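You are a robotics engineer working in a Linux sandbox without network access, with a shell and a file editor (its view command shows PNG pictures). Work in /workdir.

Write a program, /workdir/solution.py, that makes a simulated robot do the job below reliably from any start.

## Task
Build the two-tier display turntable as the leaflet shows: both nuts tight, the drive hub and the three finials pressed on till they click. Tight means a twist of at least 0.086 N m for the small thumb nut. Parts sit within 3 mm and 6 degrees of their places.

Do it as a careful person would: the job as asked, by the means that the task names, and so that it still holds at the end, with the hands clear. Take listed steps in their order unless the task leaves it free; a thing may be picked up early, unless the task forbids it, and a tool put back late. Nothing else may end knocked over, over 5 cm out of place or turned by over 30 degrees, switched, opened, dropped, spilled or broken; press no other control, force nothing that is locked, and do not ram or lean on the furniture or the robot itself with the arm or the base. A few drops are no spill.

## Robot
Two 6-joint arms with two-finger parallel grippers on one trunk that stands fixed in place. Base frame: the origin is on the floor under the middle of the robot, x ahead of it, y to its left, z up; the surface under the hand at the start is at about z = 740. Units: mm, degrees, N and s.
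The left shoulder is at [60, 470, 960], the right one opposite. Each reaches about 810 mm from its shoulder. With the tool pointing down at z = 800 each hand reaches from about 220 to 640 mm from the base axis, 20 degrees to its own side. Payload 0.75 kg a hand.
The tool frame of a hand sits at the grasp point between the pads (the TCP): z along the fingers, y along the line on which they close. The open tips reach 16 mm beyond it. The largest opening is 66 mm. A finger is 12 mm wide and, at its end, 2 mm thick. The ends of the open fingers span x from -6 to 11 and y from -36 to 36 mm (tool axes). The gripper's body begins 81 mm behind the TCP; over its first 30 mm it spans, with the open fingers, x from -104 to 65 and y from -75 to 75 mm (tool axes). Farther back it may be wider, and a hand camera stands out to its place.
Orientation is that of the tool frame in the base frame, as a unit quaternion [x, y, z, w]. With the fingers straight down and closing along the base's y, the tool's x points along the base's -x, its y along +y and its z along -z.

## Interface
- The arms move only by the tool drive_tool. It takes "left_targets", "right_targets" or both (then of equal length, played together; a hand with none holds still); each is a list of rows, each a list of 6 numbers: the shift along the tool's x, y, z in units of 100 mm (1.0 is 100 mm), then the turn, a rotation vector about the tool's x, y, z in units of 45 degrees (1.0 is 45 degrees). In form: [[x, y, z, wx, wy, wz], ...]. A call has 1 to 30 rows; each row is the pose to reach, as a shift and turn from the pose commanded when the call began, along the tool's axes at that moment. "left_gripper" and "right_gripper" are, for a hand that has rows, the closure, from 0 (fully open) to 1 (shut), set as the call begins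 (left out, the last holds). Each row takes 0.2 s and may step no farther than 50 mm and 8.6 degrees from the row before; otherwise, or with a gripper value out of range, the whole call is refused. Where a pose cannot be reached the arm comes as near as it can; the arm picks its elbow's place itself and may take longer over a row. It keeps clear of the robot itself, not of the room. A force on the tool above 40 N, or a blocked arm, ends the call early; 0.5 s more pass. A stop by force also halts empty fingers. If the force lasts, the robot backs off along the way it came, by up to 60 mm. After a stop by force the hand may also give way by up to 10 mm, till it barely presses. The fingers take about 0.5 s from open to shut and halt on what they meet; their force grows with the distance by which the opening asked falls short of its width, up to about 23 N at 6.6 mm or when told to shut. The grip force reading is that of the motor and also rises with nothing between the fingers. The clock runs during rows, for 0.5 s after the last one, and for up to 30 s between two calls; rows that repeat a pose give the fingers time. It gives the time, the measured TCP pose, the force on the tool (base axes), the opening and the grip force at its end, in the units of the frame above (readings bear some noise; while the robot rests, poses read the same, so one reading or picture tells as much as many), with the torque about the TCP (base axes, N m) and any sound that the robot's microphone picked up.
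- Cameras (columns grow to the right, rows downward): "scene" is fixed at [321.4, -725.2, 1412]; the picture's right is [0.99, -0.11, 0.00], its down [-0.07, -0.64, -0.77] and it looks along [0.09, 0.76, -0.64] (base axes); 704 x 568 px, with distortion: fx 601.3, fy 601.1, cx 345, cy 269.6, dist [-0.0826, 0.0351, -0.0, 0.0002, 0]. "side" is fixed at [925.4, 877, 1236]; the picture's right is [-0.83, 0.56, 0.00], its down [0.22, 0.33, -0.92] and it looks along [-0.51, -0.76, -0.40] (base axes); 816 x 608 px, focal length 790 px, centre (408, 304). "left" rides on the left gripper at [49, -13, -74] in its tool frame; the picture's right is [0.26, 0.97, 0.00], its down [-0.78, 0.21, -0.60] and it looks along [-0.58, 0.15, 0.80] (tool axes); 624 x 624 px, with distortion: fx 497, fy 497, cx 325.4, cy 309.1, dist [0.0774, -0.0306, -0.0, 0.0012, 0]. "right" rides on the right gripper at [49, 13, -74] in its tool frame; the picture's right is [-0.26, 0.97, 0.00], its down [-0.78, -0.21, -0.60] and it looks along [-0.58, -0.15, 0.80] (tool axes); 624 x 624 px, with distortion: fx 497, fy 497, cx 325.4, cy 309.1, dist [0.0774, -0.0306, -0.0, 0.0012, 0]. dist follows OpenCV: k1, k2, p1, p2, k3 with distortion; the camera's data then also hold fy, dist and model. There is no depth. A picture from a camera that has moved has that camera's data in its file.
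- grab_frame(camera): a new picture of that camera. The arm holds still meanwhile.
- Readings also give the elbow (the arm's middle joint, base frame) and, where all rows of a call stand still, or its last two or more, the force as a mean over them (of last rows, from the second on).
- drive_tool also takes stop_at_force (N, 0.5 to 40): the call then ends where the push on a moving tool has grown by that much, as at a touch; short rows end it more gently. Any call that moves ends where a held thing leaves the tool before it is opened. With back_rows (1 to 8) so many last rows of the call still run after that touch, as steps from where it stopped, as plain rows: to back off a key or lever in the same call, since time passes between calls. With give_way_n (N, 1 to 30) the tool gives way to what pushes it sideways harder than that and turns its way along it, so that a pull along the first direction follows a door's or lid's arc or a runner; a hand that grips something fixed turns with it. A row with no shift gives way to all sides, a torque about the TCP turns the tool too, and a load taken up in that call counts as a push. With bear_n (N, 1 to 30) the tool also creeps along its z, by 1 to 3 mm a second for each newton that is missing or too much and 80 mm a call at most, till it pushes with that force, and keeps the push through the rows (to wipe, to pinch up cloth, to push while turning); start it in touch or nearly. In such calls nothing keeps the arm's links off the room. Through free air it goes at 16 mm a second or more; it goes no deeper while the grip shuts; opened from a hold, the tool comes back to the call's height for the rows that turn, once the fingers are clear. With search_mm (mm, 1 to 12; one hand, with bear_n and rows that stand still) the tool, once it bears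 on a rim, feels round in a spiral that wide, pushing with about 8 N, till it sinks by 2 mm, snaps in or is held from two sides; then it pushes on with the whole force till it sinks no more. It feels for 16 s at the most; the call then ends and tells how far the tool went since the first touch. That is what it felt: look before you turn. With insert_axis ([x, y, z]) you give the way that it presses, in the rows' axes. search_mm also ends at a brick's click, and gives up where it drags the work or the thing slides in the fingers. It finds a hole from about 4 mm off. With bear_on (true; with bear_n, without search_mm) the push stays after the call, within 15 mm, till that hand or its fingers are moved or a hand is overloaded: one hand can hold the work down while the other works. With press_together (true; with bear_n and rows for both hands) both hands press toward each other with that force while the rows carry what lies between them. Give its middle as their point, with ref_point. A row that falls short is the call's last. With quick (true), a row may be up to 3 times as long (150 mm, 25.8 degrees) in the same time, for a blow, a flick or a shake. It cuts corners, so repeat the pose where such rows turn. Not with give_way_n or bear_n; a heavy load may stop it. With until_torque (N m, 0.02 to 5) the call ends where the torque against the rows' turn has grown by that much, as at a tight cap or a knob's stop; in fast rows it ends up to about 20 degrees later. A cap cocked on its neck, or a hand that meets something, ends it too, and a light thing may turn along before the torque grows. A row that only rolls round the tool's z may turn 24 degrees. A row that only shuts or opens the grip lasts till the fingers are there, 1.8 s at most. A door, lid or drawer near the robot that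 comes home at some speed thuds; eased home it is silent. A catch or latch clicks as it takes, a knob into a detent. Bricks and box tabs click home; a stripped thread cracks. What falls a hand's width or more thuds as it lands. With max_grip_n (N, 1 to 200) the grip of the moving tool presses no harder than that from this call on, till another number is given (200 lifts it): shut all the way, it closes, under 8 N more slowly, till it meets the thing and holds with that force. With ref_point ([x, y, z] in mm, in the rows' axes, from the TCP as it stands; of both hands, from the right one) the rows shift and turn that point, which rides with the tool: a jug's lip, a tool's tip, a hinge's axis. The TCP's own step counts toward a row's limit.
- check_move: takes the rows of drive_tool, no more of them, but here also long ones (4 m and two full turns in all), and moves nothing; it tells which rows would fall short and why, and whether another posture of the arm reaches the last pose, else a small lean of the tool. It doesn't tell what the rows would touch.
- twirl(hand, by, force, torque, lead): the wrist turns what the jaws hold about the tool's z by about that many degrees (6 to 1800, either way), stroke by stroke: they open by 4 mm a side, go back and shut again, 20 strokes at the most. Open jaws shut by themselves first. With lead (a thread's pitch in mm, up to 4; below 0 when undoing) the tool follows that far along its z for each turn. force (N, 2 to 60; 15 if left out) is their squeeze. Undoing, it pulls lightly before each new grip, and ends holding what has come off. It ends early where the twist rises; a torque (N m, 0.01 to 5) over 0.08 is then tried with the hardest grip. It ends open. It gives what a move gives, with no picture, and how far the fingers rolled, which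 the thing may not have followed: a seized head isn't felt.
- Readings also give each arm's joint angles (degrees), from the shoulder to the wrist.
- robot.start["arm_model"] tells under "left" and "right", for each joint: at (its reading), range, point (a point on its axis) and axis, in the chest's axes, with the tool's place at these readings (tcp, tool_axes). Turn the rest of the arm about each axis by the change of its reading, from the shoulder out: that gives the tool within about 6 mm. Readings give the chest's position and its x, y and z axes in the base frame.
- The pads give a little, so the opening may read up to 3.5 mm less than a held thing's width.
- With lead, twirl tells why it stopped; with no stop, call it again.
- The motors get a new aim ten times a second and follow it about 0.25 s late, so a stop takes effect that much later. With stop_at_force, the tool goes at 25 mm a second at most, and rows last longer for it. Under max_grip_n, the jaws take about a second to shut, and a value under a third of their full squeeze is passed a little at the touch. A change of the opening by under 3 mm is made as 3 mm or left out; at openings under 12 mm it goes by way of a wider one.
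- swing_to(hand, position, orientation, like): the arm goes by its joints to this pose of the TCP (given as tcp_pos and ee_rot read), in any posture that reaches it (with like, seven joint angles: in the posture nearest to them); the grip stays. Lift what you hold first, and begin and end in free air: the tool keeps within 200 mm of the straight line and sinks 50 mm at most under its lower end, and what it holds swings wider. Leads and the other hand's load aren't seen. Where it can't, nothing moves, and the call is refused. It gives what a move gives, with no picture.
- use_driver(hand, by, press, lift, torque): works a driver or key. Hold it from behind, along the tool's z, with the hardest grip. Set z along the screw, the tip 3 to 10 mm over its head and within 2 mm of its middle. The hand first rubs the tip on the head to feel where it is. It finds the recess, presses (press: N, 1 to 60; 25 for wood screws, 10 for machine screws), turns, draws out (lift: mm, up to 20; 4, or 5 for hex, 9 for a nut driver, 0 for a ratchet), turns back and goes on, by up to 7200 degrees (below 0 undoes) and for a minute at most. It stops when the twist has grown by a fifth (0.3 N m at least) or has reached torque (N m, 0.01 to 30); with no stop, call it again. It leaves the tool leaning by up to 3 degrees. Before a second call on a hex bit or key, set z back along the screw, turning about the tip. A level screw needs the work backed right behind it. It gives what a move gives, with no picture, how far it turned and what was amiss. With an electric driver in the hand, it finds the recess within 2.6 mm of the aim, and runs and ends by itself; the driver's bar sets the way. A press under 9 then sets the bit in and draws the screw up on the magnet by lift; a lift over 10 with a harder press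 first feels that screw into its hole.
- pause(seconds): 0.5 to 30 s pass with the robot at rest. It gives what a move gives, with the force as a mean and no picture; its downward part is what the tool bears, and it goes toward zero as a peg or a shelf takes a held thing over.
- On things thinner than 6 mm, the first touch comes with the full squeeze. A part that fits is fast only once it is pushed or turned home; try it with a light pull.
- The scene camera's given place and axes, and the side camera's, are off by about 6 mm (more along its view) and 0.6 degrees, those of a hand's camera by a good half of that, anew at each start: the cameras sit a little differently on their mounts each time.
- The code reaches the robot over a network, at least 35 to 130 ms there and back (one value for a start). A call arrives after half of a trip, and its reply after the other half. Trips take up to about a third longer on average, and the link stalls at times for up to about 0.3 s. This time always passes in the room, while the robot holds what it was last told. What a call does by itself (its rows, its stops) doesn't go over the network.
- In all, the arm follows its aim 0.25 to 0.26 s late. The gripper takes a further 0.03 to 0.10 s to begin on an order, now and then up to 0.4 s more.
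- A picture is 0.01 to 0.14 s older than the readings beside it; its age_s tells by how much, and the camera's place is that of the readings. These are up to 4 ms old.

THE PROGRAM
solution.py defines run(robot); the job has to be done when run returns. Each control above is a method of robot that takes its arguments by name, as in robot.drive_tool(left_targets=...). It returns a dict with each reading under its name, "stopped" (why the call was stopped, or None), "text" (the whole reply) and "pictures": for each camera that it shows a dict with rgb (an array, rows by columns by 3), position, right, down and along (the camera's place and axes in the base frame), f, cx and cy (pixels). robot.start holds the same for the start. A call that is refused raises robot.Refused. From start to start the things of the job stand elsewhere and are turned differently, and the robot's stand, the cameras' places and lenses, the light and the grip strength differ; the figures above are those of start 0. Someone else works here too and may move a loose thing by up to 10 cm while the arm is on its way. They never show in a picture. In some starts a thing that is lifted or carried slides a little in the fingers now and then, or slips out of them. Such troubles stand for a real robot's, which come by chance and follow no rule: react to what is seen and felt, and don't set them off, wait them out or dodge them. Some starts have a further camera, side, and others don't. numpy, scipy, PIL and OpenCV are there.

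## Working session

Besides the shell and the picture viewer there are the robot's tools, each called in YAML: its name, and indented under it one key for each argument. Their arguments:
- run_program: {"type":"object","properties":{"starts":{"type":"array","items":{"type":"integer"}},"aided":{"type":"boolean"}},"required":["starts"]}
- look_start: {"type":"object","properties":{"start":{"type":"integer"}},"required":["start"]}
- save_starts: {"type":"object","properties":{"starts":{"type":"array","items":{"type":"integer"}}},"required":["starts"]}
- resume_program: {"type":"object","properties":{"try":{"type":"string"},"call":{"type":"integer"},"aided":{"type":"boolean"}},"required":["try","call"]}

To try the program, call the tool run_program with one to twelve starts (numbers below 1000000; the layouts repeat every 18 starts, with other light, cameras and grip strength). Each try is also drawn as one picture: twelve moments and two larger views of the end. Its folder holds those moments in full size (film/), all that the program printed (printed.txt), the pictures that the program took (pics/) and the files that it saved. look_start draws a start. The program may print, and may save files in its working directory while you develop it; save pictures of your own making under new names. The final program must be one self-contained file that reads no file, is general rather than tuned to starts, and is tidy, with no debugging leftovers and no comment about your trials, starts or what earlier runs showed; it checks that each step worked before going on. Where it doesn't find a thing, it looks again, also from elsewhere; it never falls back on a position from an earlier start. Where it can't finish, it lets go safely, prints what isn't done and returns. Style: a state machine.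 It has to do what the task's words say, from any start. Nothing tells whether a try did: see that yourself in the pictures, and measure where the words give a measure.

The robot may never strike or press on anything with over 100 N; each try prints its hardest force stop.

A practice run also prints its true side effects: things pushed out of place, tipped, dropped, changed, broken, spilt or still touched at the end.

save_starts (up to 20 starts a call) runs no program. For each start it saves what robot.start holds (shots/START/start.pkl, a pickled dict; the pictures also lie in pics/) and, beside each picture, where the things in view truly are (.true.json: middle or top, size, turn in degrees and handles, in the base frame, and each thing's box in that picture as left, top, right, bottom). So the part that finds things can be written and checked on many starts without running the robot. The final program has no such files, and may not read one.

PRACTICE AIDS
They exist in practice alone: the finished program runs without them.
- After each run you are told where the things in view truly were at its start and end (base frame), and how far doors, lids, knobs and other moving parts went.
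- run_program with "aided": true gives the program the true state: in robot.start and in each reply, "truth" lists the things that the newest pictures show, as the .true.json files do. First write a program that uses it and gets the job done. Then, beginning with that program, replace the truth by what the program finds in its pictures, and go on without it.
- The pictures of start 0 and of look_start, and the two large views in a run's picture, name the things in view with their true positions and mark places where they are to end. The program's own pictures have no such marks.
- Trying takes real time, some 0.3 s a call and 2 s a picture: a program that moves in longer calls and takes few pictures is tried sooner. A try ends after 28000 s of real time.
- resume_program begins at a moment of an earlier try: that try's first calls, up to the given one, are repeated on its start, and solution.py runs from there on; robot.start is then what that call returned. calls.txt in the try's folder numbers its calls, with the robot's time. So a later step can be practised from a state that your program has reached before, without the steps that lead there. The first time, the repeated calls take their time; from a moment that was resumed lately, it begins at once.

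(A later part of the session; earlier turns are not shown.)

```bash
cd /workdir && cat src/j_scene.py src/k_plan.py
```

```text
from i_spot import *  # dev

# ---------------------------------------------------------------------------
# What is known of the table
# ---------------------------------------------------------------------------

CELL = 5
CELLS = np.stack(np.meshgrid(np.arange(240, 760, CELL), np.arange(-760, 800, CELL), indexing='ij'), -1)
PARTS = (MOTOR, NUT, HUB, BRACKET, ROLLER, PLATTER, PILLAR, TIER, FINIAL)


class Scene:
    """The things that were found, and which cells of the table were seen, and seen bare."""

    def __init__(self):
        self.things, self.floor, self.phantoms = [], TABLE_TOP + 9, []
        self.seen, self.bare = np.zeros(CELLS.shape[:2], bool), np.zeros(CELLS.shape[:2])

    def all(self, kind):
        return [thing for thing in self.things if thing.kind is kind]

    def missing(self):
        return [kind for kind in PARTS if len(self.all(kind)) < kind.count]

    def loose(self, kind):
        return [thing for thing in self.all(kind) if thing.slot is None]

    def open_slots(self, kind):
        filled = [thing.slot for thing in self.things]
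        return [slot for thing in self.things if thing.slot for slot in thing.slots
                if slot.kind is kind and slot not in filled]

    def move(self, thing, pose):
        """Gives a thing a new pose; what sits on it goes along."""
        for other in self.things:
            if other.slot and other.slot.parent is thing:
                self.move(other, pose @ inv(thing.pose) @ other.pose)
        thing.pose = pose

    def heights(self, without=None):
        return Heights([thing for thing in self.things if thing is not without], self.floor, without)

    def around(self, view, point, radius, without=()):
        """The bodies that may hide something near a point, or lie close behind it."""
        ray = unit(point - view.pose[:3, 3])
        return [thing.body for thing in self.things if thing not in without and thing.kind is not FENCE
                and norm(np.cross(thing.centre - point, ray)) < thing.kind.shape.radius + radius]

    def level_at(self, view, uv):
        """The level of the surface on which a small part lies that shows at these pixels."""
        for kind, top, radius in ((TIER, 4.9, 66), (PLATTER, 5, 90), (BASE, 0, 95)):
            for thing in self.all(kind):
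                spot = apply(inv(thing.pose), view.on_level(uv, thing.pose[2, 3] + top + 8))[:2]
                if np.linalg.norm(spot, np.inf if kind is BASE else 2) < radius:
                    return apply(thing.pose, [*spot, top])[2]
        return self.floor

    def add(self, kind, pose):
        if kind in SEATED:
            kind = SEATED[kind]
            seat, inside = SEATS[kind]
            if not any(norm(thing.pose[:2, 3] - pose[:2, 3]) < 10 for thing in self.all(seat)):
                self.things.append(Thing(seat, pose))
            pose = pose @ inside
        self.things.append(Thing(kind, pose))
        log('found', kind.name, self.things[-1].centre.round(), to_twist(pose)[3:].round())  # dev

    def forget(self, thing):
        self.things = [other for other in self.things if not other.rests_on(thing)]

    def scan(self, fresh, views, lenient):
        """Looks for the missing parts in the fresh ones of some views; if lenient, faint sightings count too."""
        for kind in self.missing():
            for slot in self.open_slots(kind):
                fit = confirm(views, kind, slot.pose, self.around(views[-1], slot.pose[:3, 3], 50))
                if fit.score > 0.5 and kind in self.missing() and not self.taken(kind, fit.pose):
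                    self.add(kind, fit.pose)
                    self.seat(self.things[-1], slot)
        for kind in (PLATTER, TIER):
            sighting = find_large(fresh, kind) if kind in self.missing() else None
            if sighting:
                self.add(kind, sighting[1].pose)
        faint = []
        for colour in PATCH_AREAS:
            for view in fresh:
                kinds = [kind for kind in SMALL_KINDS if kind.colour == colour]
                if any(SEATED.get(kind, kind) in self.missing() for kind in kinds):
                    faint += self.scan_view(view, views, kinds)
        for _, kind, pose in sorted(faint, key=lambda option: -option[0]) if lenient else ():
            refuted = sum(norm(spot[:2] - apply(pose, kind.shape.centre)[:2]) < 12 for spot in self.phantoms) > 1
            if SEATED.get(kind, kind) in self.missing() and not self.taken(kind, pose) and not refuted:
                self.add(kind, pose)

    def scan_view(self, view, views, kinds):
        doubtful, colour = [], kinds[0].colour
        alike = [thing.body for thing in self.things if colour in thing.kind.shape.colours]
        for uv in patches(view, colour, self.floor, view.uncovered(alike, 3)):
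            level, options = self.level_at(view, uv), []
            others = self.around(view, view.on_level(uv, level + 15), 50)
            for kind in kinds:
                for number, fit in enumerate(identify(view, kind, uv, level, others)):
                    if fit.score > 0.2 and not self.taken(kind, fit.pose) and fit.pose[0, 3] < CELLS[-1, 0, 0]:
                        fit = confirm(views, kind, fit.pose, others)
                        usual = number == 0 and kind not in SEATS
                        options.append((fit.rank * (1 if usual else 0.8), fit.score, kind, fit.pose))
            _, score, kind, pose = max(options, key=lambda option: option[0], default=(0, 0, None, None))
            if score > 0.2: log('  patch', view.number, [(k.name, round(s, 2), round(r, 2)) for r, s, k, _ in options], pose[:3, 3].round())  # dev
            if score > 0.5 and SEATED.get(kind, kind) in self.missing():
                self.add(kind, pose)
            elif score > 0.3:
                doubtful.append((score, kind, pose))
        return doubtful

    def relocate(self, view, thing):
        """Refines the pose of a loose part from a close view; tells whether it shows there."""
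        kind, others = thing.kind, self.around(view, thing.centre, thing.kind.shape.radius + 8, [thing])
        if kind in (PLATTER, TIER):
            fit = fit_large(view, kind, thing.pose, 30, others)
        else:
            fits = [refine(view, kind, thing.pose, reach, others, 8 if kind is MOTOR else 1.5) for reach in (1, 7)]
            fit = max(fits, key=lambda fit: fit.score)
        show(view, [(kind.shape, fit.pose)] + others, f'relocate {kind.name} {fit.score:.2f}')  # dev
        log('relocate', kind.name, round(fit.score, 2), fit.count, to_twist(inv(thing.pose) @ kind.nearest(fit.pose, thing.pose)))  # dev
        if fit.score < 0.35:
            return False
        pose = kind.nearest(fit.pose, thing.pose)
        for fixture in self.all(SEATS[kind][0]) if kind in SEATS else ():
            if norm(fixture.pose[:2, 3] - thing.centre[:2]) < 4:
                fixture.pose = shift(*(pose - thing.pose)[:3, 3]) @ fixture.pose
        thing.pose = pose
        return True

    def anchor(self, view, root, without=None):
        """Refines the pose of the platter or the base under a thing, with all on it; tells whether it shows."""
        while root and root.slot and root.kind not in (BASE, PLATTER):
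            root = root.slot.parent
        if root is None:
            return False
        members = [thing for thing in self.things if thing.rests_on(root) and thing is not without]
        group = Group([(thing.kind.shape, inv(root.pose) @ thing.pose) for thing in members])
        others = [thing.body for thing in self.things if thing not in members and (thing.slot or thing is without)]
        small = view.shrunk(2.2 / view.scale_at((without or root).centre))
        prior = root.slot.pose @ flattened(inv(root.slot.pose) @ root.pose) if root.slot else root.pose
        stiffness, best = doubt(prior, [3, 3, 1.0 if root.slot else 0.2, 0.3, 0.3, 1.5]), None
        starts = [prior, small.slide(group, prior, 10, others)[0]]
        for number, start in enumerate(starts + [shift(*polar(3, a)) @ prior for a in range(0, 360, 90)]):
            fit = small.fit(group, start, stiffness, (3, 2, 1.3, 1.2), others, prior)
            best = fit if best is None or fit.score > best.score else best
            if best.score > (0.62 if number else 0.7):
                break
        if best.score < 0.45:
            best = max(best, find_moved(small, group, prior, others), key=lambda fit: fit.score)
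        show(view, [(group, best.pose)] + others, f'anchor {best.score:.2f}')  # dev
        log('anchor', root.kind.name, round(best.score, 2), best.count, to_twist(inv(prior) @ best.pose))  # dev
        if best.score < 0.45 or best.count < 40:
            return False
        change = flattened(best.pose) @ inv(flattened(root.pose))
        if norm((best.pose - root.pose)[:2, 3]) > 3:
            for thing in self.things:
                if not thing.rests_on(root) and thing is not without:
                    thing.pose = change @ thing.pose if root.kind is BASE else thing.pose
        self.move(root, best.pose)
        return True

    def gauge(self, view, thing, slot):
        """Measures a part that should stand in a slot, or straight above it; tells whether it shows there."""
        kind, others = thing.kind, self.around(view, thing.centre, thing.kind.shape.radius + 8, [thing])
        seat = kind.nearest(slot.pose, thing.pose)
        if kind in (HUB, PLATTER, TIER):
            seat = seat @ rz(heading((inv(seat) @ thing.pose)[:, 0]))
        small = view.shrunk((2.2 if kind in (PLATTER, TIER) else 3.5) / view.scale_at(thing.centre))
        stiffness, height = doubt(seat, [0.5, 0.5, 8, 1.5, 1.5, 3]), thing.pose[2, 3] - seat[2, 3]
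        heights = {0, *(max(round(height + change), 0) for change in (-2, 0, 2))}
        fits = [small.fit(kind.shape, shift(z=z) @ seat, stiffness, (3, 2, 1.3), others) for z in heights]
        fit = max(fits, key=lambda fit: fit.score)
        score = fit.score * overlap(view, kind, fit.pose, others)**0.7
        show(view, [(kind.shape, fit.pose)] + others, f'gauge {kind.name} {score:.2f}')  # dev
        log('gauge', kind.name, round(score, 2), fit.count, (fit.pose - seat)[:3, 3], to_twist(inv(kind.nearest(slot.pose, fit.pose)) @ fit.pose)[3:])  # dev
        if score > 0.35:
            thing.pose = fit.pose
        return score > 0.35

    def seat(self, thing, slot):
        """Takes a part as placed if it sits in a slot; tells whether it does."""
        kind = thing.kind
        offset = inv(slot.pose) @ kind.nearest(thing.pose, slot.pose)
        aside, height = norm((thing.pose - slot.pose)[:2, 3]), (slot.pose @ offset - slot.pose)[2, 3]
        lean = angle_between(offset[:3, 2], UP)
        turned = kind not in (HUB, PLATTER) and abs(heading(offset[:, 0])) > 5
        if aside > 2.5 or height > slot.leeway or lean > 1 + 80 / kind.shape.radius or turned:
            return False
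        thing.pose = shift(z=max(height, 0) * (kind in STANDS_PROUD)) @ slot.pose @ flattened(offset)
        thing.slot, thing.fast = slot, kind not in STANDS_PROUD
        return True

    def taken(self, kind, pose, without=None):
        """Whether a known part already stands there."""
        centre = apply(pose, kind.shape.centre)
        return any(thing.kind in PARTS and thing.kind.shape.clearance(apply(inv(thing.pose), [centre]))[0] < 3
                   for thing in self.things if thing is not without)

    def chart(self, view):
        """Notes which cells of the table a view shows, and which of them are bare mat."""
        points = np.dstack([CELLS, np.full(CELLS.shape[:2], self.floor)])
        uv = view.project(points)
        shown = view.shows(uv, view.uncovered([thing.body for thing in self.things], 9))
        shown &= (np.linalg.norm(points - view.pose[:3, 3], axis=2) < 500) & (apply(inv(view.pose), points)[..., 2] > 0)
        lab = sample(cv2.GaussianBlur(view.lab, (0, 0), 1.5), uv)
        step = np.linalg.norm(cv2.morphologyEx(lab, cv2.MORPH_GRADIENT, np.ones((2, 2))), axis=2)
        self.seen |= shown
        self.bare[shown] = 0.6 * self.bare[shown] + np.where(step < 0.09 * (lab[..., 0] + 30), 1, -1)[shown]

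    def free_spots(self, radius, heights):
        """The points of the mat that are bare for that far around."""
        flat = (self.bare > 0) & (heights.under(CELLS, 3) < self.floor + 1)
        standing = [thing.centre[:2] for thing in self.things if abs(thing.bottom - self.floor) < 3]
        hull = ConvexHull([spot + polar(25, a) for spot in standing for a in range(0, 360, 60)]).equations
        inside = (CELLS @ hull[:, :2].T + hull[:, 2]).max(2) < 0
        room = cv2.distanceTransform(np.pad(np.uint8(flat), 1), cv2.DIST_L2, 5)[1:-1, 1:-1] * CELL
        return CELLS[inside & (room > radius)]
from j_scene import *  # dev

# ---------------------------------------------------------------------------
# Planning: which part goes where, by which arm, and whether it is set down on the way
# ---------------------------------------------------------------------------

HOVER, RELAY_COST, STEEPEST = 42.0, 9.0, 52.0


class Transfer:
    """One pick and place: the part, the arm, the grasp, the tool's pose at the pick, and the slot."""

    def __init__(self, thing, arm, grasp, tool, slot):
        self.thing, self.arm, self.grasp, self.tool, self.slot = thing, arm, grasp, tool, slot
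        self.origin = Slot(thing.kind, None, thing.pose, 13 * (thing.kind in SEATS), False)
        self.held, self.goal, self.tries = None, None, 0

    @property
    def target(self):
        """The tool's pose when the held part has reached its goal."""
        return self.goal @ inv(self.held)

    @property
    def point(self):
        """Where the held part is, in the tool's frame."""
        return self.held[:3, 3]

    @property
    def holding(self):
        return self.held is not None and abs(self.arm.width + 1 - self.grasp.width) < 2.5

    def blame(self):
        self.thing.failed.append((self.arm.side, self.grasp.pose))


def tilt_of(poses):
    return np.degrees(np.arccos(np.clip(-poses[..., 2, 2], -1, 1)))


def posture_costs(arm, tools, openings, heights, least_gap=0.4):
    """How awkward it is for an arm to work at each of some tool poses; inf where it can't."""
    costs, tilt = np.full(len(tools), np.inf), tilt_of(tools)
    wrist = tools[:, :3, 3] - WRIST_TO_TCP * tools[:, :3, 2] - arm.shoulder
    index = np.flatnonzero((tilt < STEEPEST) & (np.linalg.norm(wrist, axis=1) < UPPER_ARM + FOREARM + 15))
    if not len(index):
        return costs
    q = arm.joints(tools[index])
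    room = np.minimum(np.minimum(q - JOINT_LOW, JOINT_HIGH - q).min(1), arm.room(shift(z=30) @ tools[index]))
    costs[index] = np.where(room > 0, (tilt[index] / 20)**2 + 3 * ramp(q[:, 2], 62, 31)**2 + 3 * ramp(room, 10, 0)
                            + (q[:, 3] / 60)**2 + (q[:, 5] / 170)**2, np.inf)
    for opening in np.unique(openings):
        index = np.flatnonzero(np.isfinite(costs) & (openings == opening))
        if len(index):
            gap = np.minimum.reduce([heights.hand_gap(tools[index] @ shift(z=-back), opening) for back in (0, 12, 25)])
            roomy = heights.hand_gap(tools[index], opening + 4, 2) > 0
            costs[index] += np.where(gap > least_gap, 2 * ramp(gap, 3, 0.4) + 2 * ~roomy + 4 * (gap < 0), np.inf)
    return costs


def grasp_table(arms, kind, pose, heights, turning=False):
    """For each arm and grasp, the cost and the tool pose of holding a part at a pose in the best way."""
    holds = np.array([grasp.pose for grasp in kind.grasps])
    tools = pose @ kind.symmetries[:, None] @ holds
    openings = np.tile([round(grasp.width + 6) for grasp in kind.grasps], len(tools))
    costs = np.array([posture_costs(arm, tools.reshape(-1, 4, 4), openings, heights) for arm in arms])
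    costs = costs.reshape(len(arms), *tools.shape[:2]) + turning * tilt_of(tools)
    return costs.min(1) + [0.7 * grasp.cost for grasp in kind.grasps], tools[costs.argmin(1), np.arange(len(holds))]


def widest_opening(heights, tool, width):
    """How far the fingers can open around a part."""
    poses = np.array([tool @ shift(z=-back) for back in (0, 10, 20)])
    for spare in (14, 11, 8):
        if heights.hand_gap(poses, width + spare, 1).min() > 0.3:
            return min(width + spare, FULL_OPENING)
    return width + 6


def best_goal(arm, move, heights):
    """Of the poses in which a held part fills its slot, the one that suits the arm best, or None."""
    goals = move.slot.pose @ move.thing.kind.symmetries
    tools = goals @ inv(move.held)
    costs = posture_costs(arm, tools, np.full(len(tools), round(move.grasp.width + 4)), heights, -2.5)
    costs += np.abs(arm.joints(tools) - arm.q).max(1) / 200
    return goals[costs.argmin()] if np.isfinite(costs.min()) else None


def stance(arms, point, tip, rolls, opening, heights):
    """The arm and the tool's pose, as upright as can be, with which a point of the tool works at a point."""
    options = []
    for arm in arms:
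        frame = shift(*point) @ rz(heading(point - arm.shoulder))
        tools = np.array([frame @ ry(-tilt) @ TOOL_DOWN @ rz(roll) @ shift(*-tip)
                          for tilt in range(0, 50, 2) for roll in rolls])
        costs = posture_costs(arm, tools, np.full(len(tools), opening), heights, -2.5) + 0.1 * tilt_of(tools)
        options.append((costs.min(), arm, tools[costs.argmin()]))
    return min(options, key=lambda option: option[0])[1:]


def relay_slots(scene, arms, thing, heights):
    """Places where a part can be set down to be taken anew."""
    kind, slots = thing.kind, []
    if kind in SEATS:
        seat, inside = SEATS[kind]
        empty = [fixture for fixture in scene.all(seat) if not scene.taken(kind, fixture.pose @ inside, thing)]
        return [Slot(kind, fixture, inside, 13, False) for fixture in empty]
    radius = np.linalg.norm(kind.shape.corners[:, :2], axis=1).max()
    spots = scene.free_spots(min(radius + 12, 0.15 * radius + 20), heights)
    spots = spots[heights.under(spots, int(radius) + 5) < scene.floor + 1]
    far = np.array([np.linalg.norm(spots - arm.shoulder[:2], axis=1) for arm in arms])
    for rating in (far.max(0), np.abs(far - 450).min(0)) * 4:
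        if len(spots) and np.isfinite(rating.min()):
            spot = spots[rating.argmin()]
            rating[np.linalg.norm(spots - spot, axis=1) < 45] = np.inf
            slots += [Slot(kind, None, shift(*spot, scene.floor) @ rz(yaw) @ kind.rests[0], 0, False)
                      for yaw in range(0, max(kind.period, 1), 20)]
    return slots


def plan(scene, arms, things, slots):
    """The next transfer for some like parts and their open slots, or None. Hard slots come first."""
    kind, heights = things[0].kind, [scene.heights(thing) for thing in things]
    picks = [grasp_table(arms, kind, thing.pose, around) for thing, around in zip(things, heights)]
    picks = [(costs + thing.failures(arms), tools) for thing, (costs, tools) in zip(things, picks)]
    around = heights[0] if len(things) == 1 else scene.heights()
    places = [grasp_table(arms, kind, slot.pose, around, kind is NUT)[0] for slot in slots]
    direct = np.array([[(pick + place).min() for place in places] for pick, _ in picks])
    least = np.array([[pick.min() + place.min() + RELAY_COST for place in places] for pick, _ in picks])
    pairs = list(zip(*linear_sum_assignment(np.minimum(np.minimum(direct, least + 5), 1e3))))

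    def transfer(i, place, slot):
        a, g = np.unravel_index((picks[i][0] + place).argmin(), place.shape)
        log('plan', kind.name, things[i].centre.round(), arms[a].side, 'to', slot.pose[:3, 3].round(), slot.final,  # dev
            'costs', round(picks[i][0][a, g], 1), round(place[a, g], 1), 'tilt', round(tilt_of(picks[i][1][a, g])))  # dev
        return Transfer(things[i], arms[a], kind.grasps[g], picks[i][1][a, g], slot)

    easy = [(i, j) for i, j in pairs if direct[i, j] < least[i, j] + 3]
    if easy:
        i, j = max(easy, key=lambda pair: places[pair[1]].min())
        return transfer(i, places[j], slots[j])
    for i, j in sorted(pairs, key=lambda pair: least[pair]):
        relays = relay_slots(scene, arms, things[i], heights[i])
        tables = [grasp_table(arms, kind, slot.pose, heights[i])[0] for slot in relays]
        onward = [(table + places[j]).min() + RELAY_COST for table in tables]
        if tables:
            best = np.min([table + rest for table, rest in zip(tables, onward)], axis=0)
            onward = [min(rest, (table + best).min() + RELAY_COST) for table, rest in zip(tables, onward)]
        options = [(places[j], slots[j])] + [(t + rest, slot) for t, rest, slot in zip(tables, onward, relays)]
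        place, slot = min(options, key=lambda option: (picks[i][0] + option[0]).min())
        if np.isfinite((picks[i][0] + place).min()):
            return transfer(i, place, slot)
    return None
```

```bash
cd /workdir && cat src/l_work.py; cat src/devlog.py; cat dev/head.py; cat solution.py; ls runs | tail -20; df -h . | tail -1
```

```text
from k_plan import *  # dev

# ---------------------------------------------------------------------------
# Moves that the states share
# ---------------------------------------------------------------------------


class Workplace:
    """The two arms and the table. One arm works while the other one is parked."""

    def __init__(self, robot):
        self.arms = [Arm(robot, 'left'), Arm(robot, 'right')]
        self.scene, self.active = Scene(), None

    def travel(self, arm, pose, opening=None, carried=None):
        if self.active not in (None, arm):
            self.park(self.active)
        self.active = arm
        if arm.aim is arm.q:
            arm.relax()
        load = carried and apply(carried.held, carried.thing.kind.skin)
        heights = self.scene.heights(carried and carried.thing)
        arm.sweep(route(arm, pose, heights, max(arm.width, opening or 0), load), opening, 0.7 if carried else 1.0)

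    def park(self, arm):
        self.active = arm
        self.travel(arm, shift(350, -400 * arm.sign, 980) @ TOOL_DOWN, FULL_OPENING)
        self.active = None

    def look_at(self, arm, target, distance, wanted_slant=25):
        """A view of a point from about that far, or None where the arm can't get one."""
        heights = self.scene.heights()
        for reach in (distance, 1.2 * distance, 1.5 * distance, 0.8 * distance):
            poses = viewpoints(arm, target, reach, heights)
            if len(poses):
                effort = np.abs(arm.joints(poses) - arm.q).max(1)
                cost = np.abs(slant(arm, poses) - wanted_slant) + 0.15 * effort
                self.travel(arm, poses[cost.argmin()], FULL_OPENING)
                return arm.look()
        return None

    def nearer_arm(self, point):
        return min(self.arms, key=lambda arm: norm(point - arm.shoulder) - 60 * (arm is self.active))

    def sweep_table(self, arm, offset=(0, 0), distance=350):
        """Views of an arm's half of the table."""
        for x, y in ((380, 590), (590, 590), (590, 350), (380, 350), (380, 110), (590, 110)):
            view = self.look_at(arm, np.array([x + offset[0], -(y + offset[1]) * arm.sign, TABLE_TOP]), distance)
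            if view:
                yield view

    def look_around(self, point, distance, count):
        """Views of a point from different sides."""
        arm, heights, sides = self.nearer_arm(point), self.scene.heights(), []
        for reach in (distance, 1.3 * distance, 1.7 * distance):
            poses = viewpoints(arm, point, reach, heights)
            while len(poses) > 5 and len(sides) < count:
                axes = poses[:, :3, :3] @ arm.mount[:3, 2]
                cost = np.abs(slant(arm, poses) - 33) + 0.1 * np.abs(arm.joints(poses) - arm.q).max(1)
                best = (cost + sum(np.maximum(250 * (axes @ side) - 170, 0) for side in sides)).argmin()
                sides.append(axes[best])
                self.travel(arm, poses[best], FULL_OPENING)
                yield arm.look()

    def search_rounds(self, hint):
        """Series of views in which to look for missing parts: near a point first, then all over the table."""
        if hint is not None:
            hint = np.array([*np.clip(hint[:2], (290, -650), (720, 750)), self.scene.floor + 10])
            yield self.look_around(hint, 230, 3)
            ring = [hint + [*polar(85, angle), 0] for angle in range(45, 360, 90)]
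            yield (view for point in ring for view in self.look_around(point, 250, 1))
        for offset, distance in (((-50, 110), 300), ((70, -110), 270), ((0, 0), 240)):
            for arm in sorted(self.arms, key=lambda arm: arm is not self.active):
                yield self.sweep_table(arm, offset, distance)

    def circle_landmarks(self, arm, landmarks):
        """Views of some landmarks from postures that differ as much as can be."""
        heights = self.scene.heights()
        options = [(pose, thing, far) for thing in landmarks for far in (190, 250, 320, 400)
                   for pose in viewpoints(arm, thing.centre, far, heights) if slant(arm, pose) < 58]
        joints = arm.joints(np.array([pose for pose, _, _ in options]))
        worth = np.array([(1 if thing.kind is BASE else 0.6) * 250 / max(far, 250) for _, thing, far in options])
        worth *= (0.5 + 0.5 * ramp(joints[:, 2], 35, 55)) * (np.abs(joints[:, 5]) < 120)
        chosen = [int(worth.argmax())]
        while len(chosen) < 8:
            apart = np.linalg.norm((joints[:, None] - joints[chosen]) * [3, 2, 1, 2, 1, 1], axis=2)
            chosen.append(int((apart.min(1) * worth).argmax()))
        while chosen:
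            k = min(chosen, key=lambda k: np.abs(joints[k] - arm.q).max())
            chosen.remove(k)
            self.travel(arm, options[k][0], FULL_OPENING)
            yield arm.look()
import pickle,os,time
import numpy as np
np.set_printoptions(suppress=True,linewidth=200,precision=2)
S=dict(robot=None,n=0,loud=True,calls=0,t0=time.time(),now=0)
def log(*a):
    line=' '.join(str(x) for x in a)
    if S['robot'] is None:
        if S['loud']: print(line)
        return
    with open('log.txt','a') as f: f.write(f"[{S['calls']} {S['now']:.0f}s {time.time()-S['t0']:.0f}r] {line}\n")
def keep(view,picture):
    if S['robot'] is None: return
    os.makedirs('views',exist_ok=True)
    import cv2
    p={k:v for k,v in picture.items() if k!='rgb'};p['jpg']=cv2.imencode('.jpg',picture['rgb'][:,:,::-1],[1,97,cv2.IMWRITE_JPEG_SAMPLING_FACTOR,cv2.IMWRITE_JPEG_SAMPLING_FACTOR_444])[1]
    a=view.arm;view.number=S['calls']
    pickle.dump(dict(picture=p,side=a.side,width=a.width,offsets=a.offsets,mount=a.mount,drift=a.drift,footing=a.footing,balance=view.balance),open(f"views/{S['calls']:04d}.pkl",'wb'))
STD=('t:','left_','right_','chest ','left joints','right joints')
def trace(arm):
    if S['robot'] is None: return
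    r=arm.reply
    with open('trace.txt','a') as f: f.write(f"[{S['calls']} {r['t']:.1f}] {arm.side[0]} p{arm.pose[:3,3].round(1)} q{arm.q.round(2)} lag{(arm.q-arm.aim).round(2)} w{arm.width} F{r[arm.side+'_contact_force']} T{r[arm.side+'_wrist_torque']}\n")
class Spy:
    def __init__(s,robot,calls=0):
        s.r=robot;s.start=robot.start;s.Refused=robot.Refused;S['robot']=s;S['calls']=calls;S['t0']=time.time()
    def __getattr__(s,name):
        if name.startswith('__'): raise AttributeError(name)
        f=getattr(s.r,name)
        def g(**k):
            try: o=f(**k)
            except s.Refused as e:
                log('REFUSED',name,str(e)[:300]);raise
            S['calls']+=1;S['now']=o.get('t',S['now'])
            extra=[l for l in o['text'].splitlines() if not l.startswith(STD)] if name!='grab_frame' else []
            if extra or o.get('stopped'): log('REPLY',name,o.get('stopped'),extra)
            return o
        return g
    def __reduce__(s): return (type(None),())
def checkpoint(job):
    if S['robot'] is None: return
    os.makedirs('ck',exist_ok=True)
    import io
    from d_parts import Kind
    from c_view import View
    class P(pickle.Pickler):
        def persistent_id(s,o):
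            if isinstance(o,Kind): return 'kind:'+o.name
            if isinstance(o,View): return 'view'
            if isinstance(o,Spy): return 'robot'
    with open(f"ck/{S['calls']:04d}.pkl",'wb') as f: P(f).dump(job)
def restore(path,robot=None):
    import d_parts
    class U(pickle.Unpickler):
        def persistent_load(s,p):
            return getattr(d_parts,p[5:].upper()) if p.startswith('kind:') else robot if p=='robot' else None
    return U(open(path,'rb')).load()

def show(view,bodies,label,half=45):
    if S['robot'] is None: return
    import cv2
    from a_geom import apply
    os.makedirs('dbg',exist_ok=True)
    im=(255*(np.clip(view.rgb,0,255)/255)**0.75).astype(np.uint8)[:,:,::-1].copy()
    for k,(s,p) in enumerate(bodies):
        e=view.edges(s,p,[b for b in bodies if b[1] is not p])
        for u in view.project(apply(p,e.points)): cv2.circle(im,(int(u[0]*16),int(u[1]*16)),14,[(0,0,255),(0,255,0),(255,0,255),(255,255,0)][min(k,3)],-1,cv2.LINE_AA,4)
    t=f"{S['calls']} {label}"
    cv2.putText(im,t,(3,18),0,0.6,(0,0,0),4);cv2.putText(im,t,(3,18),0,0.6,(0,255,255),1)
    cv2.imwrite(f"dbg/{S['calls']:04d}_{label.split()[0]}.jpg",im)
import os,sys
os.environ['OMP_NUM_THREADS']=os.environ['OPENBLAS_NUM_THREADS']='1'
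sys.path.insert(0,'/workdir/src')
import devlog,m_job
from m_job import *
def resume(robot,run,n):
    spy=devlog.Spy(robot,n);job=devlog.restore(f'/workdir/runs/{run}/ck/{n:04d}.pkl',spy);return job
def drive(job,state,until=None):
    while state and not (until and until(state)):
        try: state=state()
        except Stopped: state=job.recover
    return state
import sys;sys.path.insert(0,'/workdir/dev')
from head import *
def run(robot):
    job=resume(robot,'028_start8',746);job.skip=[]
    job.scene.all(PLATTER)[0].slots[-1].offset=shift(z=69.8)
    drive(job,job.choose)
017_start1
018_start1
018_start8
019_start1
019_start5
019_start8
020_start8
021_start8
022_start8
023_start8
024_start8
025_start1
025_start5
025_start8
026_start1
026_start5
026_start8
027_start8
028_start8
029_start8
/dev/vda        252G  2.5G   79G   4% /
```

```bash
cd /workdir && cat src/m_job.py
```

```text
from l_work import *  # dev

# ---------------------------------------------------------------------------
# The job, as a state machine
# ---------------------------------------------------------------------------

PATIENCE, MOST_ROUNDS = 14, 120
SNUG, TIGHT, PITCH = 0.055, 0.092, 0.7
NUT_GRIP = np.array([0.8, 0.0, 13.5])
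# For pressing a part: the height of a point on its axis, how far from that the finger tips stay, and their opening.
PRESSES = {HUB: (14.64, 0.0, 0), FINIAL: (10.0, 8.45, 6)}


class Job(Workplace):
    """Each state is a method that returns the next state, or None at the end."""

    def __init__(self, robot):
        super().__init__(robot)
        self.views, self.move, self.thing, self.hint = [], None, None, None
        self.rounds, self.fruitless, self.searched, self.shaken = 0, 0, False, False

    def survey(self):
        """Looks over the table, and finds where each camera sits from the fingers."""
        for arm in self.arms:
            self.park(arm)
        for arm in self.arms:
            views = list(self.sweep_table(arm))
            mounts = sorted((fit_fingers(arm, view) for view in views), key=lambda found: -found[1])
            change = np.median([to_twist(mount @ inv(arm.listed_mount)) for mount, _ in mounts[:5]], axis=0)
            arm.mount = arm.finger_mount = to_pose(change) @ arm.listed_mount
            self.views += [arm.register(view) for view in views]
        return self.calibrate

    def calibrate(self):
        """Finds the errors of the arms from views of the base and the upper tier."""
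        sightings = []
        for kind in (BASE, TIER):
            view, fit = find_large(self.views, kind)
            sightings.append((view, Thing(kind, fit.pose), fit))
        base, tier = landmarks = [thing for _, thing, _ in sightings]
        for arm in self.arms[::-1]:
            self.views += self.circle_landmarks(arm, landmarks)
        for reach in (90, 12):
            sightings = sight_landmarks(self.views, landmarks, reach)
            for arm in self.arms:
                arm.balance = mat_balance([sighting for sighting in sightings if sighting[0].arm is arm])
            adjust(self.arms, landmarks, sightings)
            for view in self.views:
                view.arm.register(view)
        base.slot = Slot(BASE, None, base.pose, 0)
        self.scene.things, self.scene.floor = [base, Thing(FENCE, base.pose), tier], base.pose[2, 3] - PLATE
        return self.take_stock

    def take_stock(self):
        self.scene.scan(self.views, self.views, True)
        for view in self.views:
            self.scene.chart(view)
        self.views = []
        return self.choose

    def choose(self):
        """Takes up the first step of the leaflet that is not done."""
        checkpoint(self)  # dev
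        self.move, self.rounds, self.fruitless = None, self.rounds + 1, self.fruitless + 1
        if self.fruitless > PATIENCE or self.rounds > MOST_ROUNDS:
            return self.finish
        if self.shaken:
            return self.realign
        if self.scene.missing() and not self.searched:
            return self.search
        for kind, *_ in STEPS:
            if kind in self.skip: continue  # dev
            self.thing = next((thing for thing in self.scene.all(kind) if thing.slot and not thing.fast), None)
            if self.thing:
                return self.screw if kind is NUT else self.press
            slots, loose = self.scene.open_slots(kind), self.scene.loose(kind)
            if slots and not loose:
                self.fruitless += PATIENCE // 2
                return self.search
            if slots:
                self.move = plan(self.scene, self.arms, loose, slots)
                if self.move is None:
                    self.lose(loose[self.rounds % len(loose)])
                return self.approach if self.move else self.choose
        return self.finish
    skip, shaken = (), False  # dev

    def lose(self, thing):
        """Takes a part as missing, to be looked for near where it last was."""
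        log('LOSE', thing.kind.name, thing.centre.round())  # dev
        self.scene.forget(thing)
        self.hint, self.searched = thing.centre, False

    def search(self):
        """Looks for the missing parts."""
        for series in self.search_rounds(self.hint):
            views = []
            for view in series:
                views.append(view)
                self.scene.scan([view], views, False)
                self.scene.chart(view)
                if not self.scene.missing():
                    break
            if self.scene.missing() and views:
                self.scene.scan(views, views, True)
            if not self.scene.missing():
                break
        self.hint, self.searched = None, True
        return self.choose

    def approach(self):
        """Hovers over the part and comes down to it, looking whether it still lies as planned."""
        move, arm, thing = self.move, self.move.arm, self.move.thing
        opening = widest_opening(self.scene.heights(thing), move.tool, move.grasp.width)
        self.travel(arm, move.tool @ shift(z=-HOVER), opening)
        along = move.tool[:3, 2]
        above = min(apply(move.tool, TIP) @ along - (apply(thing.pose, thing.kind.shape.corners) @ along).min() + 5, 24)
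        for stops in ((HOVER - 10, above), ()):
            expected = thing.pose
            if not self.scene.relocate(arm.look(), thing):
                self.scene.phantoms.append(thing.centre)
                self.lose(thing)
                return self.withdraw
            distance, angle = thing.kind.miss(thing.pose, expected)
            if distance > 5 or angle > 8:
                return self.withdraw
            move.tool, move.origin.offset = thing.pose @ inv(expected) @ move.tool, thing.pose
            if stops or distance > 1.2:
                arm.approach(move.tool, TIP, along, stops or (above,), 1.2)
        return self.grip

    def grip(self):
        """Shuts the fingers on the part and draws it out of where it lies."""
        move, arm, thing = self.move, self.move.arm, self.move.thing
        along = move.tool[:3, 2]
        if arm.creep(move.tool, TIP, along, 8) > 2.5:
            return self.drop_grasp
        log('grip at', np.round(arm.error(move.tool, TIP, along), 2))  # dev
        arm.jaws(0)
        log('gripped', arm.width, move.grasp.width)  # dev
        move.held = inv(arm.pose) @ thing.pose
        if not move.holding:
            return self.drop_grasp
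        arm.payload = thing.kind.mass
        if thing.kind in SEATS and arm.creep(shift(z=14) @ arm.pose, move.point, UP, 3.5, 7.5) > 4:
            return self.drop_grasp
        arm.shift_by(25 * UP)
        return self.carry

    def drop_grasp(self):
        """Gives up a grasp that does not work, leaving the part where it lies."""
        log('DROP GRASP')  # dev
        self.move.blame()
        return self.withdraw

    def withdraw(self):
        """Opens the fingers and draws them back."""
        arm, move = self.active, self.move
        arm.payload = 0.0
        if move:
            move.held = None
            arm.relax()
            arm.jaws(widest_opening(self.scene.heights(move.thing), arm.pose, move.grasp.width))
        arm.shift_by(-arm.pose[:3, 2] * HOVER)
        return self.choose

    def carry(self):
        """Takes the held part to above its slot, or back where it came from if it won't go there."""
        move, arm, thing = self.move, self.move.arm, self.move.thing
        heights = self.scene.heights(thing)
        move.goal = best_goal(arm, move, heights) if move.tries < 4 else None
        if move.goal is None and move.slot is not move.origin:
            log('PUT BACK', move.tries)  # dev
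            move.slot, move.tries = move.origin, 0
            move.blame()
            return self.carry
        if move.goal is None:
            thing.pose = shift(*(move.slot.pose - arm.pose @ move.held)[:2, 3]) @ arm.pose @ move.held
            move.goal = shift(z=self.scene.floor - thing.bottom) @ thing.pose
            move.slot.offset = move.goal
        self.travel(arm, shift(z=move.slot.entry + 16) @ move.target, carried=move)
        return self.aim

    def aim(self):
        """Looks at the held part and its slot, and lines them up."""
        move, arm, thing = self.move, self.move.arm, self.move.thing
        for stops in ((11, 5), (2,)):
            view, expected = arm.look(), move.held
            fit = fit_held(view, thing.kind, view.tool @ expected)
            if not move.holding:
                return self.recover
            if fit.score > 0.3:
                move.held = inv(view.tool) @ thing.kind.nearest(fit.pose, view.tool @ expected)
            log('held', round(fit.score, 2), to_twist(move.held @ inv(expected)))  # dev
            thing.pose = view.tool @ move.held
            self.scene.anchor(view, move.slot.parent, thing)
            move.goal = thing.kind.nearest(move.slot.pose, move.goal)
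            if thing.kind.miss(move.held, expected)[1] > 6:
                move.tries += 0.5
                return self.carry
            tolerance = 0.7 if stops == (2,) and move.slot.entry else 2.5
            arm.approach(self.dithered(), move.point, -UP, move.slot.entry + np.array(stops), tolerance)
        return self.insert

    def dithered(self):
        """The target of the move; after the second try, a little to one side of it."""
        return shift(*polar(0.9 * (self.move.tries >= 2), 130 * self.rounds + 180 * self.move.tries)) @ self.move.target

    def insert(self):
        """Lowers the part into its slot, and lifts it again where it is held up."""
        move, arm, kind = self.move, self.move.arm, self.move.thing.kind
        rest = 4.5 * (kind is NUT and move.slot.final)
        left = arm.creep(shift(z=rest - 0.8) @ self.dithered(), move.point, -UP, 3.5, 2.5 + 5 * move.slot.final) - 0.8 + rest
        log('inserted', np.round(arm.error(move.target, move.point, -UP), 2))  # dev
        entered = left < move.slot.entry - 3 and move.tries >= 2
        if left < move.slot.leeway or entered or not move.slot.entry or move.tries >= 5:
            return self.release
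        log('BLOCKED', round(left, 1))  # dev
        show(arm.look(), [(kind.shape, arm.pose @ move.held)], 'blocked')  # dev
        move.tries += 1
        arm.creep(shift(z=move.slot.entry + 2) @ move.target, move.point, UP, 4, 7.5)
        arm.step(shift(z=move.slot.entry + 16) @ move.target)
        return self.aim if move.tries < 4 else self.carry

    def release(self):
        move = self.move
        move.thing.pose = move.arm.pose @ move.held
        self.withdraw()
        return self.check

    def check(self):
        """Looks whether the part has stayed in its slot."""
        move, thing = self.move, self.move.thing
        large = thing.kind in (PLATTER, TIER)
        for view in self.views_of(thing, not large):
            if move.slot.final:
                self.scene.anchor(view, move.slot.parent, thing)
                if self.scene.gauge(view, thing, move.slot) and self.scene.seat(thing, move.slot):
                    self.fruitless, thing.failed = 0, []
                    return self.choose
            elif self.scene.relocate(view, thing):
                return self.choose
        log('NOT SEATED')  # dev
        if not self.scene.relocate(view, thing):
            self.lose(thing)
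        return self.choose

    def views_of(self, thing, from_here):
        if from_here:
            yield self.active.look()
        yield from self.look_around(thing.centre, 130 + 1.2 * thing.kind.shape.radius, 2)

    def screw(self):
        """Runs a nut down its stud, stroke by stroke, until it is seated and withstands the twist."""
        nut, snug, proofs = self.thing, False, 0
        arm, tool = stance(self.arms, nut.centre, NUT_GRIP, [-150], 24, self.scene.heights(nut))
        self.travel(arm, tool @ shift(z=-HOVER), 26)
        for stroke in range(18):
            height = max(nut.pose[2, 3] - nut.slot.pose[2, 3], 0)
            if stroke % 3 == 0 and not self.scene.anchor(arm.look(), nut.slot.parent, nut):
                self.shaken = True
                break
            nut.pose = shift(z=height) @ nut.slot.pose
            tool = shift(*(nut.centre - apply(tool, NUT_GRIP))) @ tool
            if not stroke:
                arm.approach(tool, NUT_GRIP, tool[:3, 2], (HOVER - 10, 14), 1.2)
            arm.settle(tool, NUT_GRIP, 1.0)
            arm.jaws(0)
            if arm.width < 10:
                self.lose(nut)
                break
            start = arm.q[5]
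            snug, proven = (arm.twist(28, TIGHT),) * 2 if snug else (arm.twist(300, SNUG), False)
            proofs = proofs + 1 if proven else 0
            nut.pose = shift(z=-PITCH * abs(arm.q[5] - start) / 360) @ nut.pose
            log('stroke', stroke, round(height, 2), snug, proofs, arm.width, round(abs(arm.q[5] - start)), arm.reply[arm.side + '_grip_force'])  # dev
            arm.jaws(24)
            if proofs == 2:
                return self.check_nut
            arm.roll(-150)
        return self.withdraw

    def check_nut(self):
        """Looks whether a nut that withstands the twist is down on the motor's ear."""
        nut, heights = self.thing, []
        self.withdraw()
        for view in self.views_of(nut, True):
            self.scene.anchor(view, nut.slot.parent, nut)
            if self.scene.gauge(view, nut, nut.slot):
                heights.append(nut.pose[2, 3] - nut.slot.pose[2, 3])
            if heights and min(heights) < 1.5:
                nut.pose, nut.fast, self.fruitless = nut.slot.pose, True, 0
                break
        return self.choose

    def realign(self):
        """Looks for the base anew, as the mat may have been pushed."""
        base, self.shaken = self.scene.all(BASE)[0], False
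        any(self.scene.anchor(view, base) for view in self.look_around(base.centre, 260, 3))
        return self.choose

    def press(self):
        """Presses a part home with the finger tips."""
        thing = self.thing
        height, reach, opening = PRESSES[thing.kind]
        tip = TIP + reach * UP
        arm, tool = stance(self.arms, apply(thing.pose, height * UP), tip, [-90, 90], opening, self.scene.heights(thing))
        self.travel(arm, shift(z=30) @ tool, opening)
        view = arm.look()
        self.scene.anchor(view, thing.slot.parent, thing)
        self.scene.gauge(view, thing, thing.slot)
        tool = shift(*(apply(thing.pose, height * UP) - apply(tool, tip))) @ tool
        arm.approach(tool, tip, -UP, (20, 9, 3), 0.7)
        arm.creep(shift(z=-1.5) @ tool, tip, -UP, 3)
        if arm.press(tool, tip):
            thing.pose = shift(z=(thing.slot.pose - thing.pose)[2, 3]) @ thing.pose
            thing.fast, self.fruitless = True, 0
        arm.relax()
        arm.shift_by(30 * UP)
        return self.choose

    def recover(self):
        """Goes on after a move was cut short or a part was lost."""
        arm, move = self.active, self.move
        log('RECOVER')  # dev
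        self.fruitless, self.shaken = self.fruitless + 1, True
        arm.relax()
        if move is None or move.held is None:
            return self.drop_grasp if move else self.withdraw
        arm.jaws(0)
        move.thing.pose = arm.pose @ move.held
        if not move.holding:
            self.lose(move.thing)
            return self.withdraw
        if norm((move.thing.pose - move.origin.pose)[:3, 3]) < 8 or self.fruitless > PATIENCE:
            return self.drop_grasp
        move.tries += 1
        arm.shift_by(15 * UP)
        return self.carry

    def finish(self):
        """Parks the arms and tells what is not done."""
        if self.active:
            self.park(self.active)
        for kind, *_ in STEPS:
            left = kind.count - sum(thing.fast for thing in self.scene.all(kind))
            if left:
                print(f'Not done: {left} of {kind.count} {kind.name} parts are not in place and fast.')
        return None


def run(robot):
    job = Job(robot)
    state = job.survey
    while state:
        try:
            state = state()
        except Stopped:
            state = job.recover
```

View /workdir/start0/pics/000_scene.png

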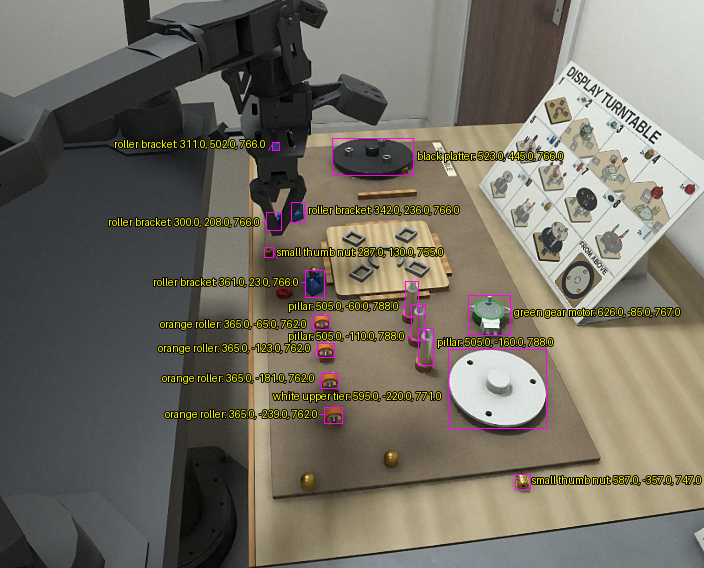

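View /workdir/start0/pics/000_side.png

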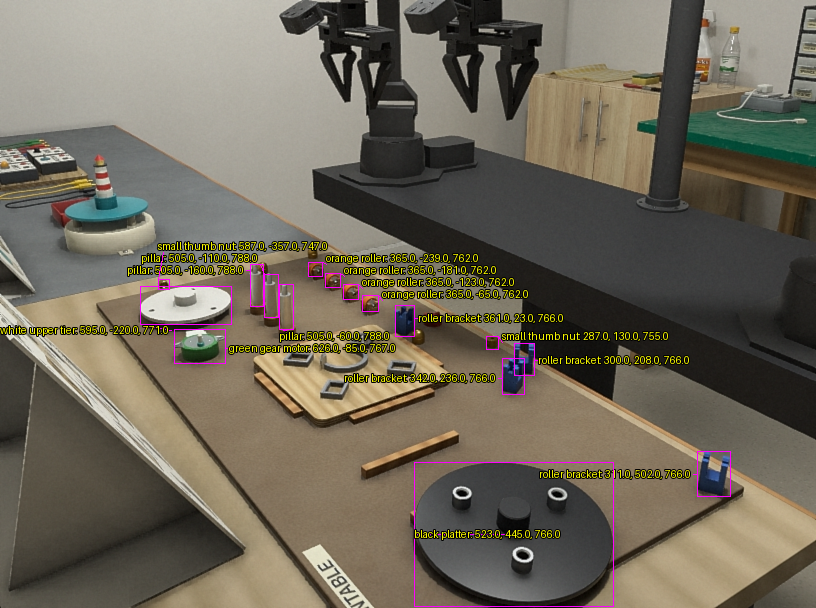

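```bash
cd /workdir && ls dev shots shots/* | head -120; cat dev/ed.py dev/lg.sh dev/t.py dev/mont.py dev/tr.py; ls runs/026_start8 runs/026_start8/ck runs/026_start1/ck; du -sh runs
```

```text
dev:
__pycache__
an1.py
an10.py
an11.py
an12.py
an13.py
an2.py
an3.py
an4.py
an5.py
an6.py
an7.py
an8.py
an9.py
base.py
base1.pkl
c2.py
cal1.pkl
cal1.py
cam.py
d.py
ed.py
fing.py
fing2.py
h1.py
h2.py
head.py
k1.py
k2.py
kin.py
lg.sh
mont.py
n1.py
n2.py
n3.py
n4.py
p1.py
parts.py
pm.py
q1.py
s1.py
s10.pkl
s2.py
sol_dev.py
t.py
tr.py
v
v1.py
v2.py
v3.py
v4.py
v5.py

shots:
0
1
10
1000
11
12
13
14
15
16
17
18
19
2
20
21
3
36
39
4
5
54321
6
7
8
9

shots/0:
pics
start.pkl

shots/1:
pics
start.pkl

shots/10:
pics
start.pkl

shots/1000:
pics
start.pkl

shots/11:
pics
start.pkl

shots/12:
pics
start.pkl

shots/13:
pics
start.pkl

shots/14:
pics
start.pkl

shots/15:
pics
start.pkl

shots/16:
pics
def sub(path,a,b,n=1):
    path='/workdir/src/'+path;s=open(path).read(); assert s.count(a)==n,(path,a,s.count(a)); open(path,'w').write(s.replace(a,b))
def between(path,a,b,new):
    path='/workdir/src/'+path;s=open(path).read(); i=s.index(a); j=s.index(b,i) if b else len(s); open(path,'w').write(s[:i]+new+s[j:])
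#!/bin/bash
# compact log: lg.sh run [pattern]
grep -v "found\|patch\|large\|^ \[\|calibrated" /workdir/runs/$1/log.txt | sed -e 's/ [0-9]*s [0-9]*r\]/]/' -e 's/np.float64//g' -e 's/  */ /g' -e 's/\(\.[0-9][0-9]\)[0-9]*/\1/g' | cut -c1-${W:-150}
import sys;sys.path.insert(0,'/workdir/src');sys.path.insert(0,'/workdir/dev')
import pickle,glob,time,json
from m_job import *
import devlog
from mont import mont
from d import pk,draw,top
class Fake:
    Refused=RuntimeError
    def __init__(s,n=1): s.start=pk(f'/workdir/shots/{n}/start.pkl')
def lview(f,arms=None):
    j=pk(f);p=j['picture'];p['rgb']=cv2.imdecode(p['jpg'],1)[:,:,::-1]
    if arms: a=arms[j['side']=='right']
    else:
        a=Arm(Fake(),j['side']);a.offsets,a.mount,a.drift,a.footing=j['offsets'],j['mount'],j.get('drift',a.drift),j.get('footing',a.footing)
    if not arms: a.balance=j.get('balance',a.balance)
    a.width=j['width'];v=a.view(p);v.number=int(f[-8:-4]);return v
def crop(v,P,half,things=(),sc=400,gam=0.75,text=None):
    c=v.project(np.array(P,float));r=max(half*v.f/np.linalg.norm(P-v.pose[:3,3]),6)
    im=cv2.resize(draw(v,list(things),sc/2/int(r),(*c,r),gam=gam),(sc,sc),interpolation=cv2.INTER_AREA)
    if text: cv2.putText(im,text,(3,14),0,0.45,(0,0,0),3);cv2.putText(im,text,(3,14),0,0.45,(0,255,255),1)
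    return im
def load(run,n=None):
    job=devlog.restore(sorted(glob.glob(f'runs/{run}/ck/*.pkl'))[0] if n is None else f'runs/{run}/ck/{n:04d}.pkl');job.views=[lview(f,job.arms) for f in sorted(glob.glob(f'runs/{run}/views/*.pkl'))[:28]];return job
def truth(start):
    out={}
    for f in glob.glob(f'shots/{start%18}/pics/*true.json'):
        j=json.load(open(f))
        for t in j if isinstance(j,list) else j['things']: out[(t['name'],*t['centre'])]=t
    return list(out.values())
import sys,cv2,numpy as np
def mont(ims,cols,out,scale=1):
    h=max(i.shape[0] for i in ims);w=max(i.shape[1] for i in ims)
    rows=(len(ims)+cols-1)//cols
    M=np.zeros((rows*h,cols*w,3),np.uint8)
    for k,i in enumerate(ims):
        r,c=divmod(k,cols);M[r*h:r*h+i.shape[0],c*w:c*w+i.shape[1]]=i
    if scale!=1: M=cv2.resize(M,None,fx=scale,fy=scale,interpolation=cv2.INTER_AREA if scale<1 else cv2.INTER_CUBIC)
    cv2.imwrite(out,M)
if __name__=='__main__':
    out=sys.argv[1];cols=int(sys.argv[2]);sc=float(sys.argv[3])
    ims=[]
    for f in sys.argv[4:]:
        i=cv2.imread(f);cv2.putText(i,f[-28:],(3,14),0,0.5,(0,255,255),1);ims.append(i)
    mont(ims,cols,out,sc)
import re,sys,numpy as np
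np.set_printoptions(suppress=True,linewidth=200,precision=2)
def trace(run):
    out={}
    for l in open(f'/workdir/runs/{run}/trace.txt'):
        m=re.match(r'\[(\d+) ([\d.]+)\] (\w) p\[(.*?)\] q\[(.*?)\] lag\[(.*?)\] w([\d.]+) F\[(.*?)\] T\[(.*?)\]',l)
        if not m: continue
        f=lambda s:np.array(s.replace(',',' ').split(),float)
        out[int(m[1])]=dict(t=float(m[2]),side=m[3],p=f(m[4]),q=f(m[5]),lag=f(m[6]),w=float(m[7]),F=f(m[8]),T=f(m[9]))
    return out
def marks(run,word):
    return [int(l[1:].split()[0]) for l in open(f'/workdir/runs/{run}/log.txt') if word in l]
def brief(T,a,b):
    for k in range(a,b+1):
        if k in T: t=T[k];print(k,t['p'].round(1),'lag',t['lag'].round(1),'w',t['w'],'F',t['F'].round().astype(int))
if __name__=='__main__':
    brief(trace(sys.argv[1]),int(sys.argv[2]),int(sys.argv[3]))
runs/026_start1/ck:
0063.pkl
0098.pkl
0125.pkl
0163.pkl
0241.pkl
0271.pkl
0311.pkl
0401.pkl
0478.pkl
0497.pkl
0535.pkl
0565.pkl
0597.pkl
0629.pkl
0663.pkl
0704.pkl
0737.pkl
0824.pkl
0902.pkl

runs/026_start8:
calls.txt
ck
dbg
film.png
log.txt
printed.txt
solution.py
trace.txt
views

runs/026_start8/ck:
0062.pkl
0097.pkl
0125.pkl
0201.pkl
0233.pkl
0321.pkl
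0355.pkl
0378.pkl
0409.pkl
0441.pkl
0477.pkl
0505.pkl
0543.pkl
0577.pkl
0608.pkl
0647.pkl
848M	runs
```

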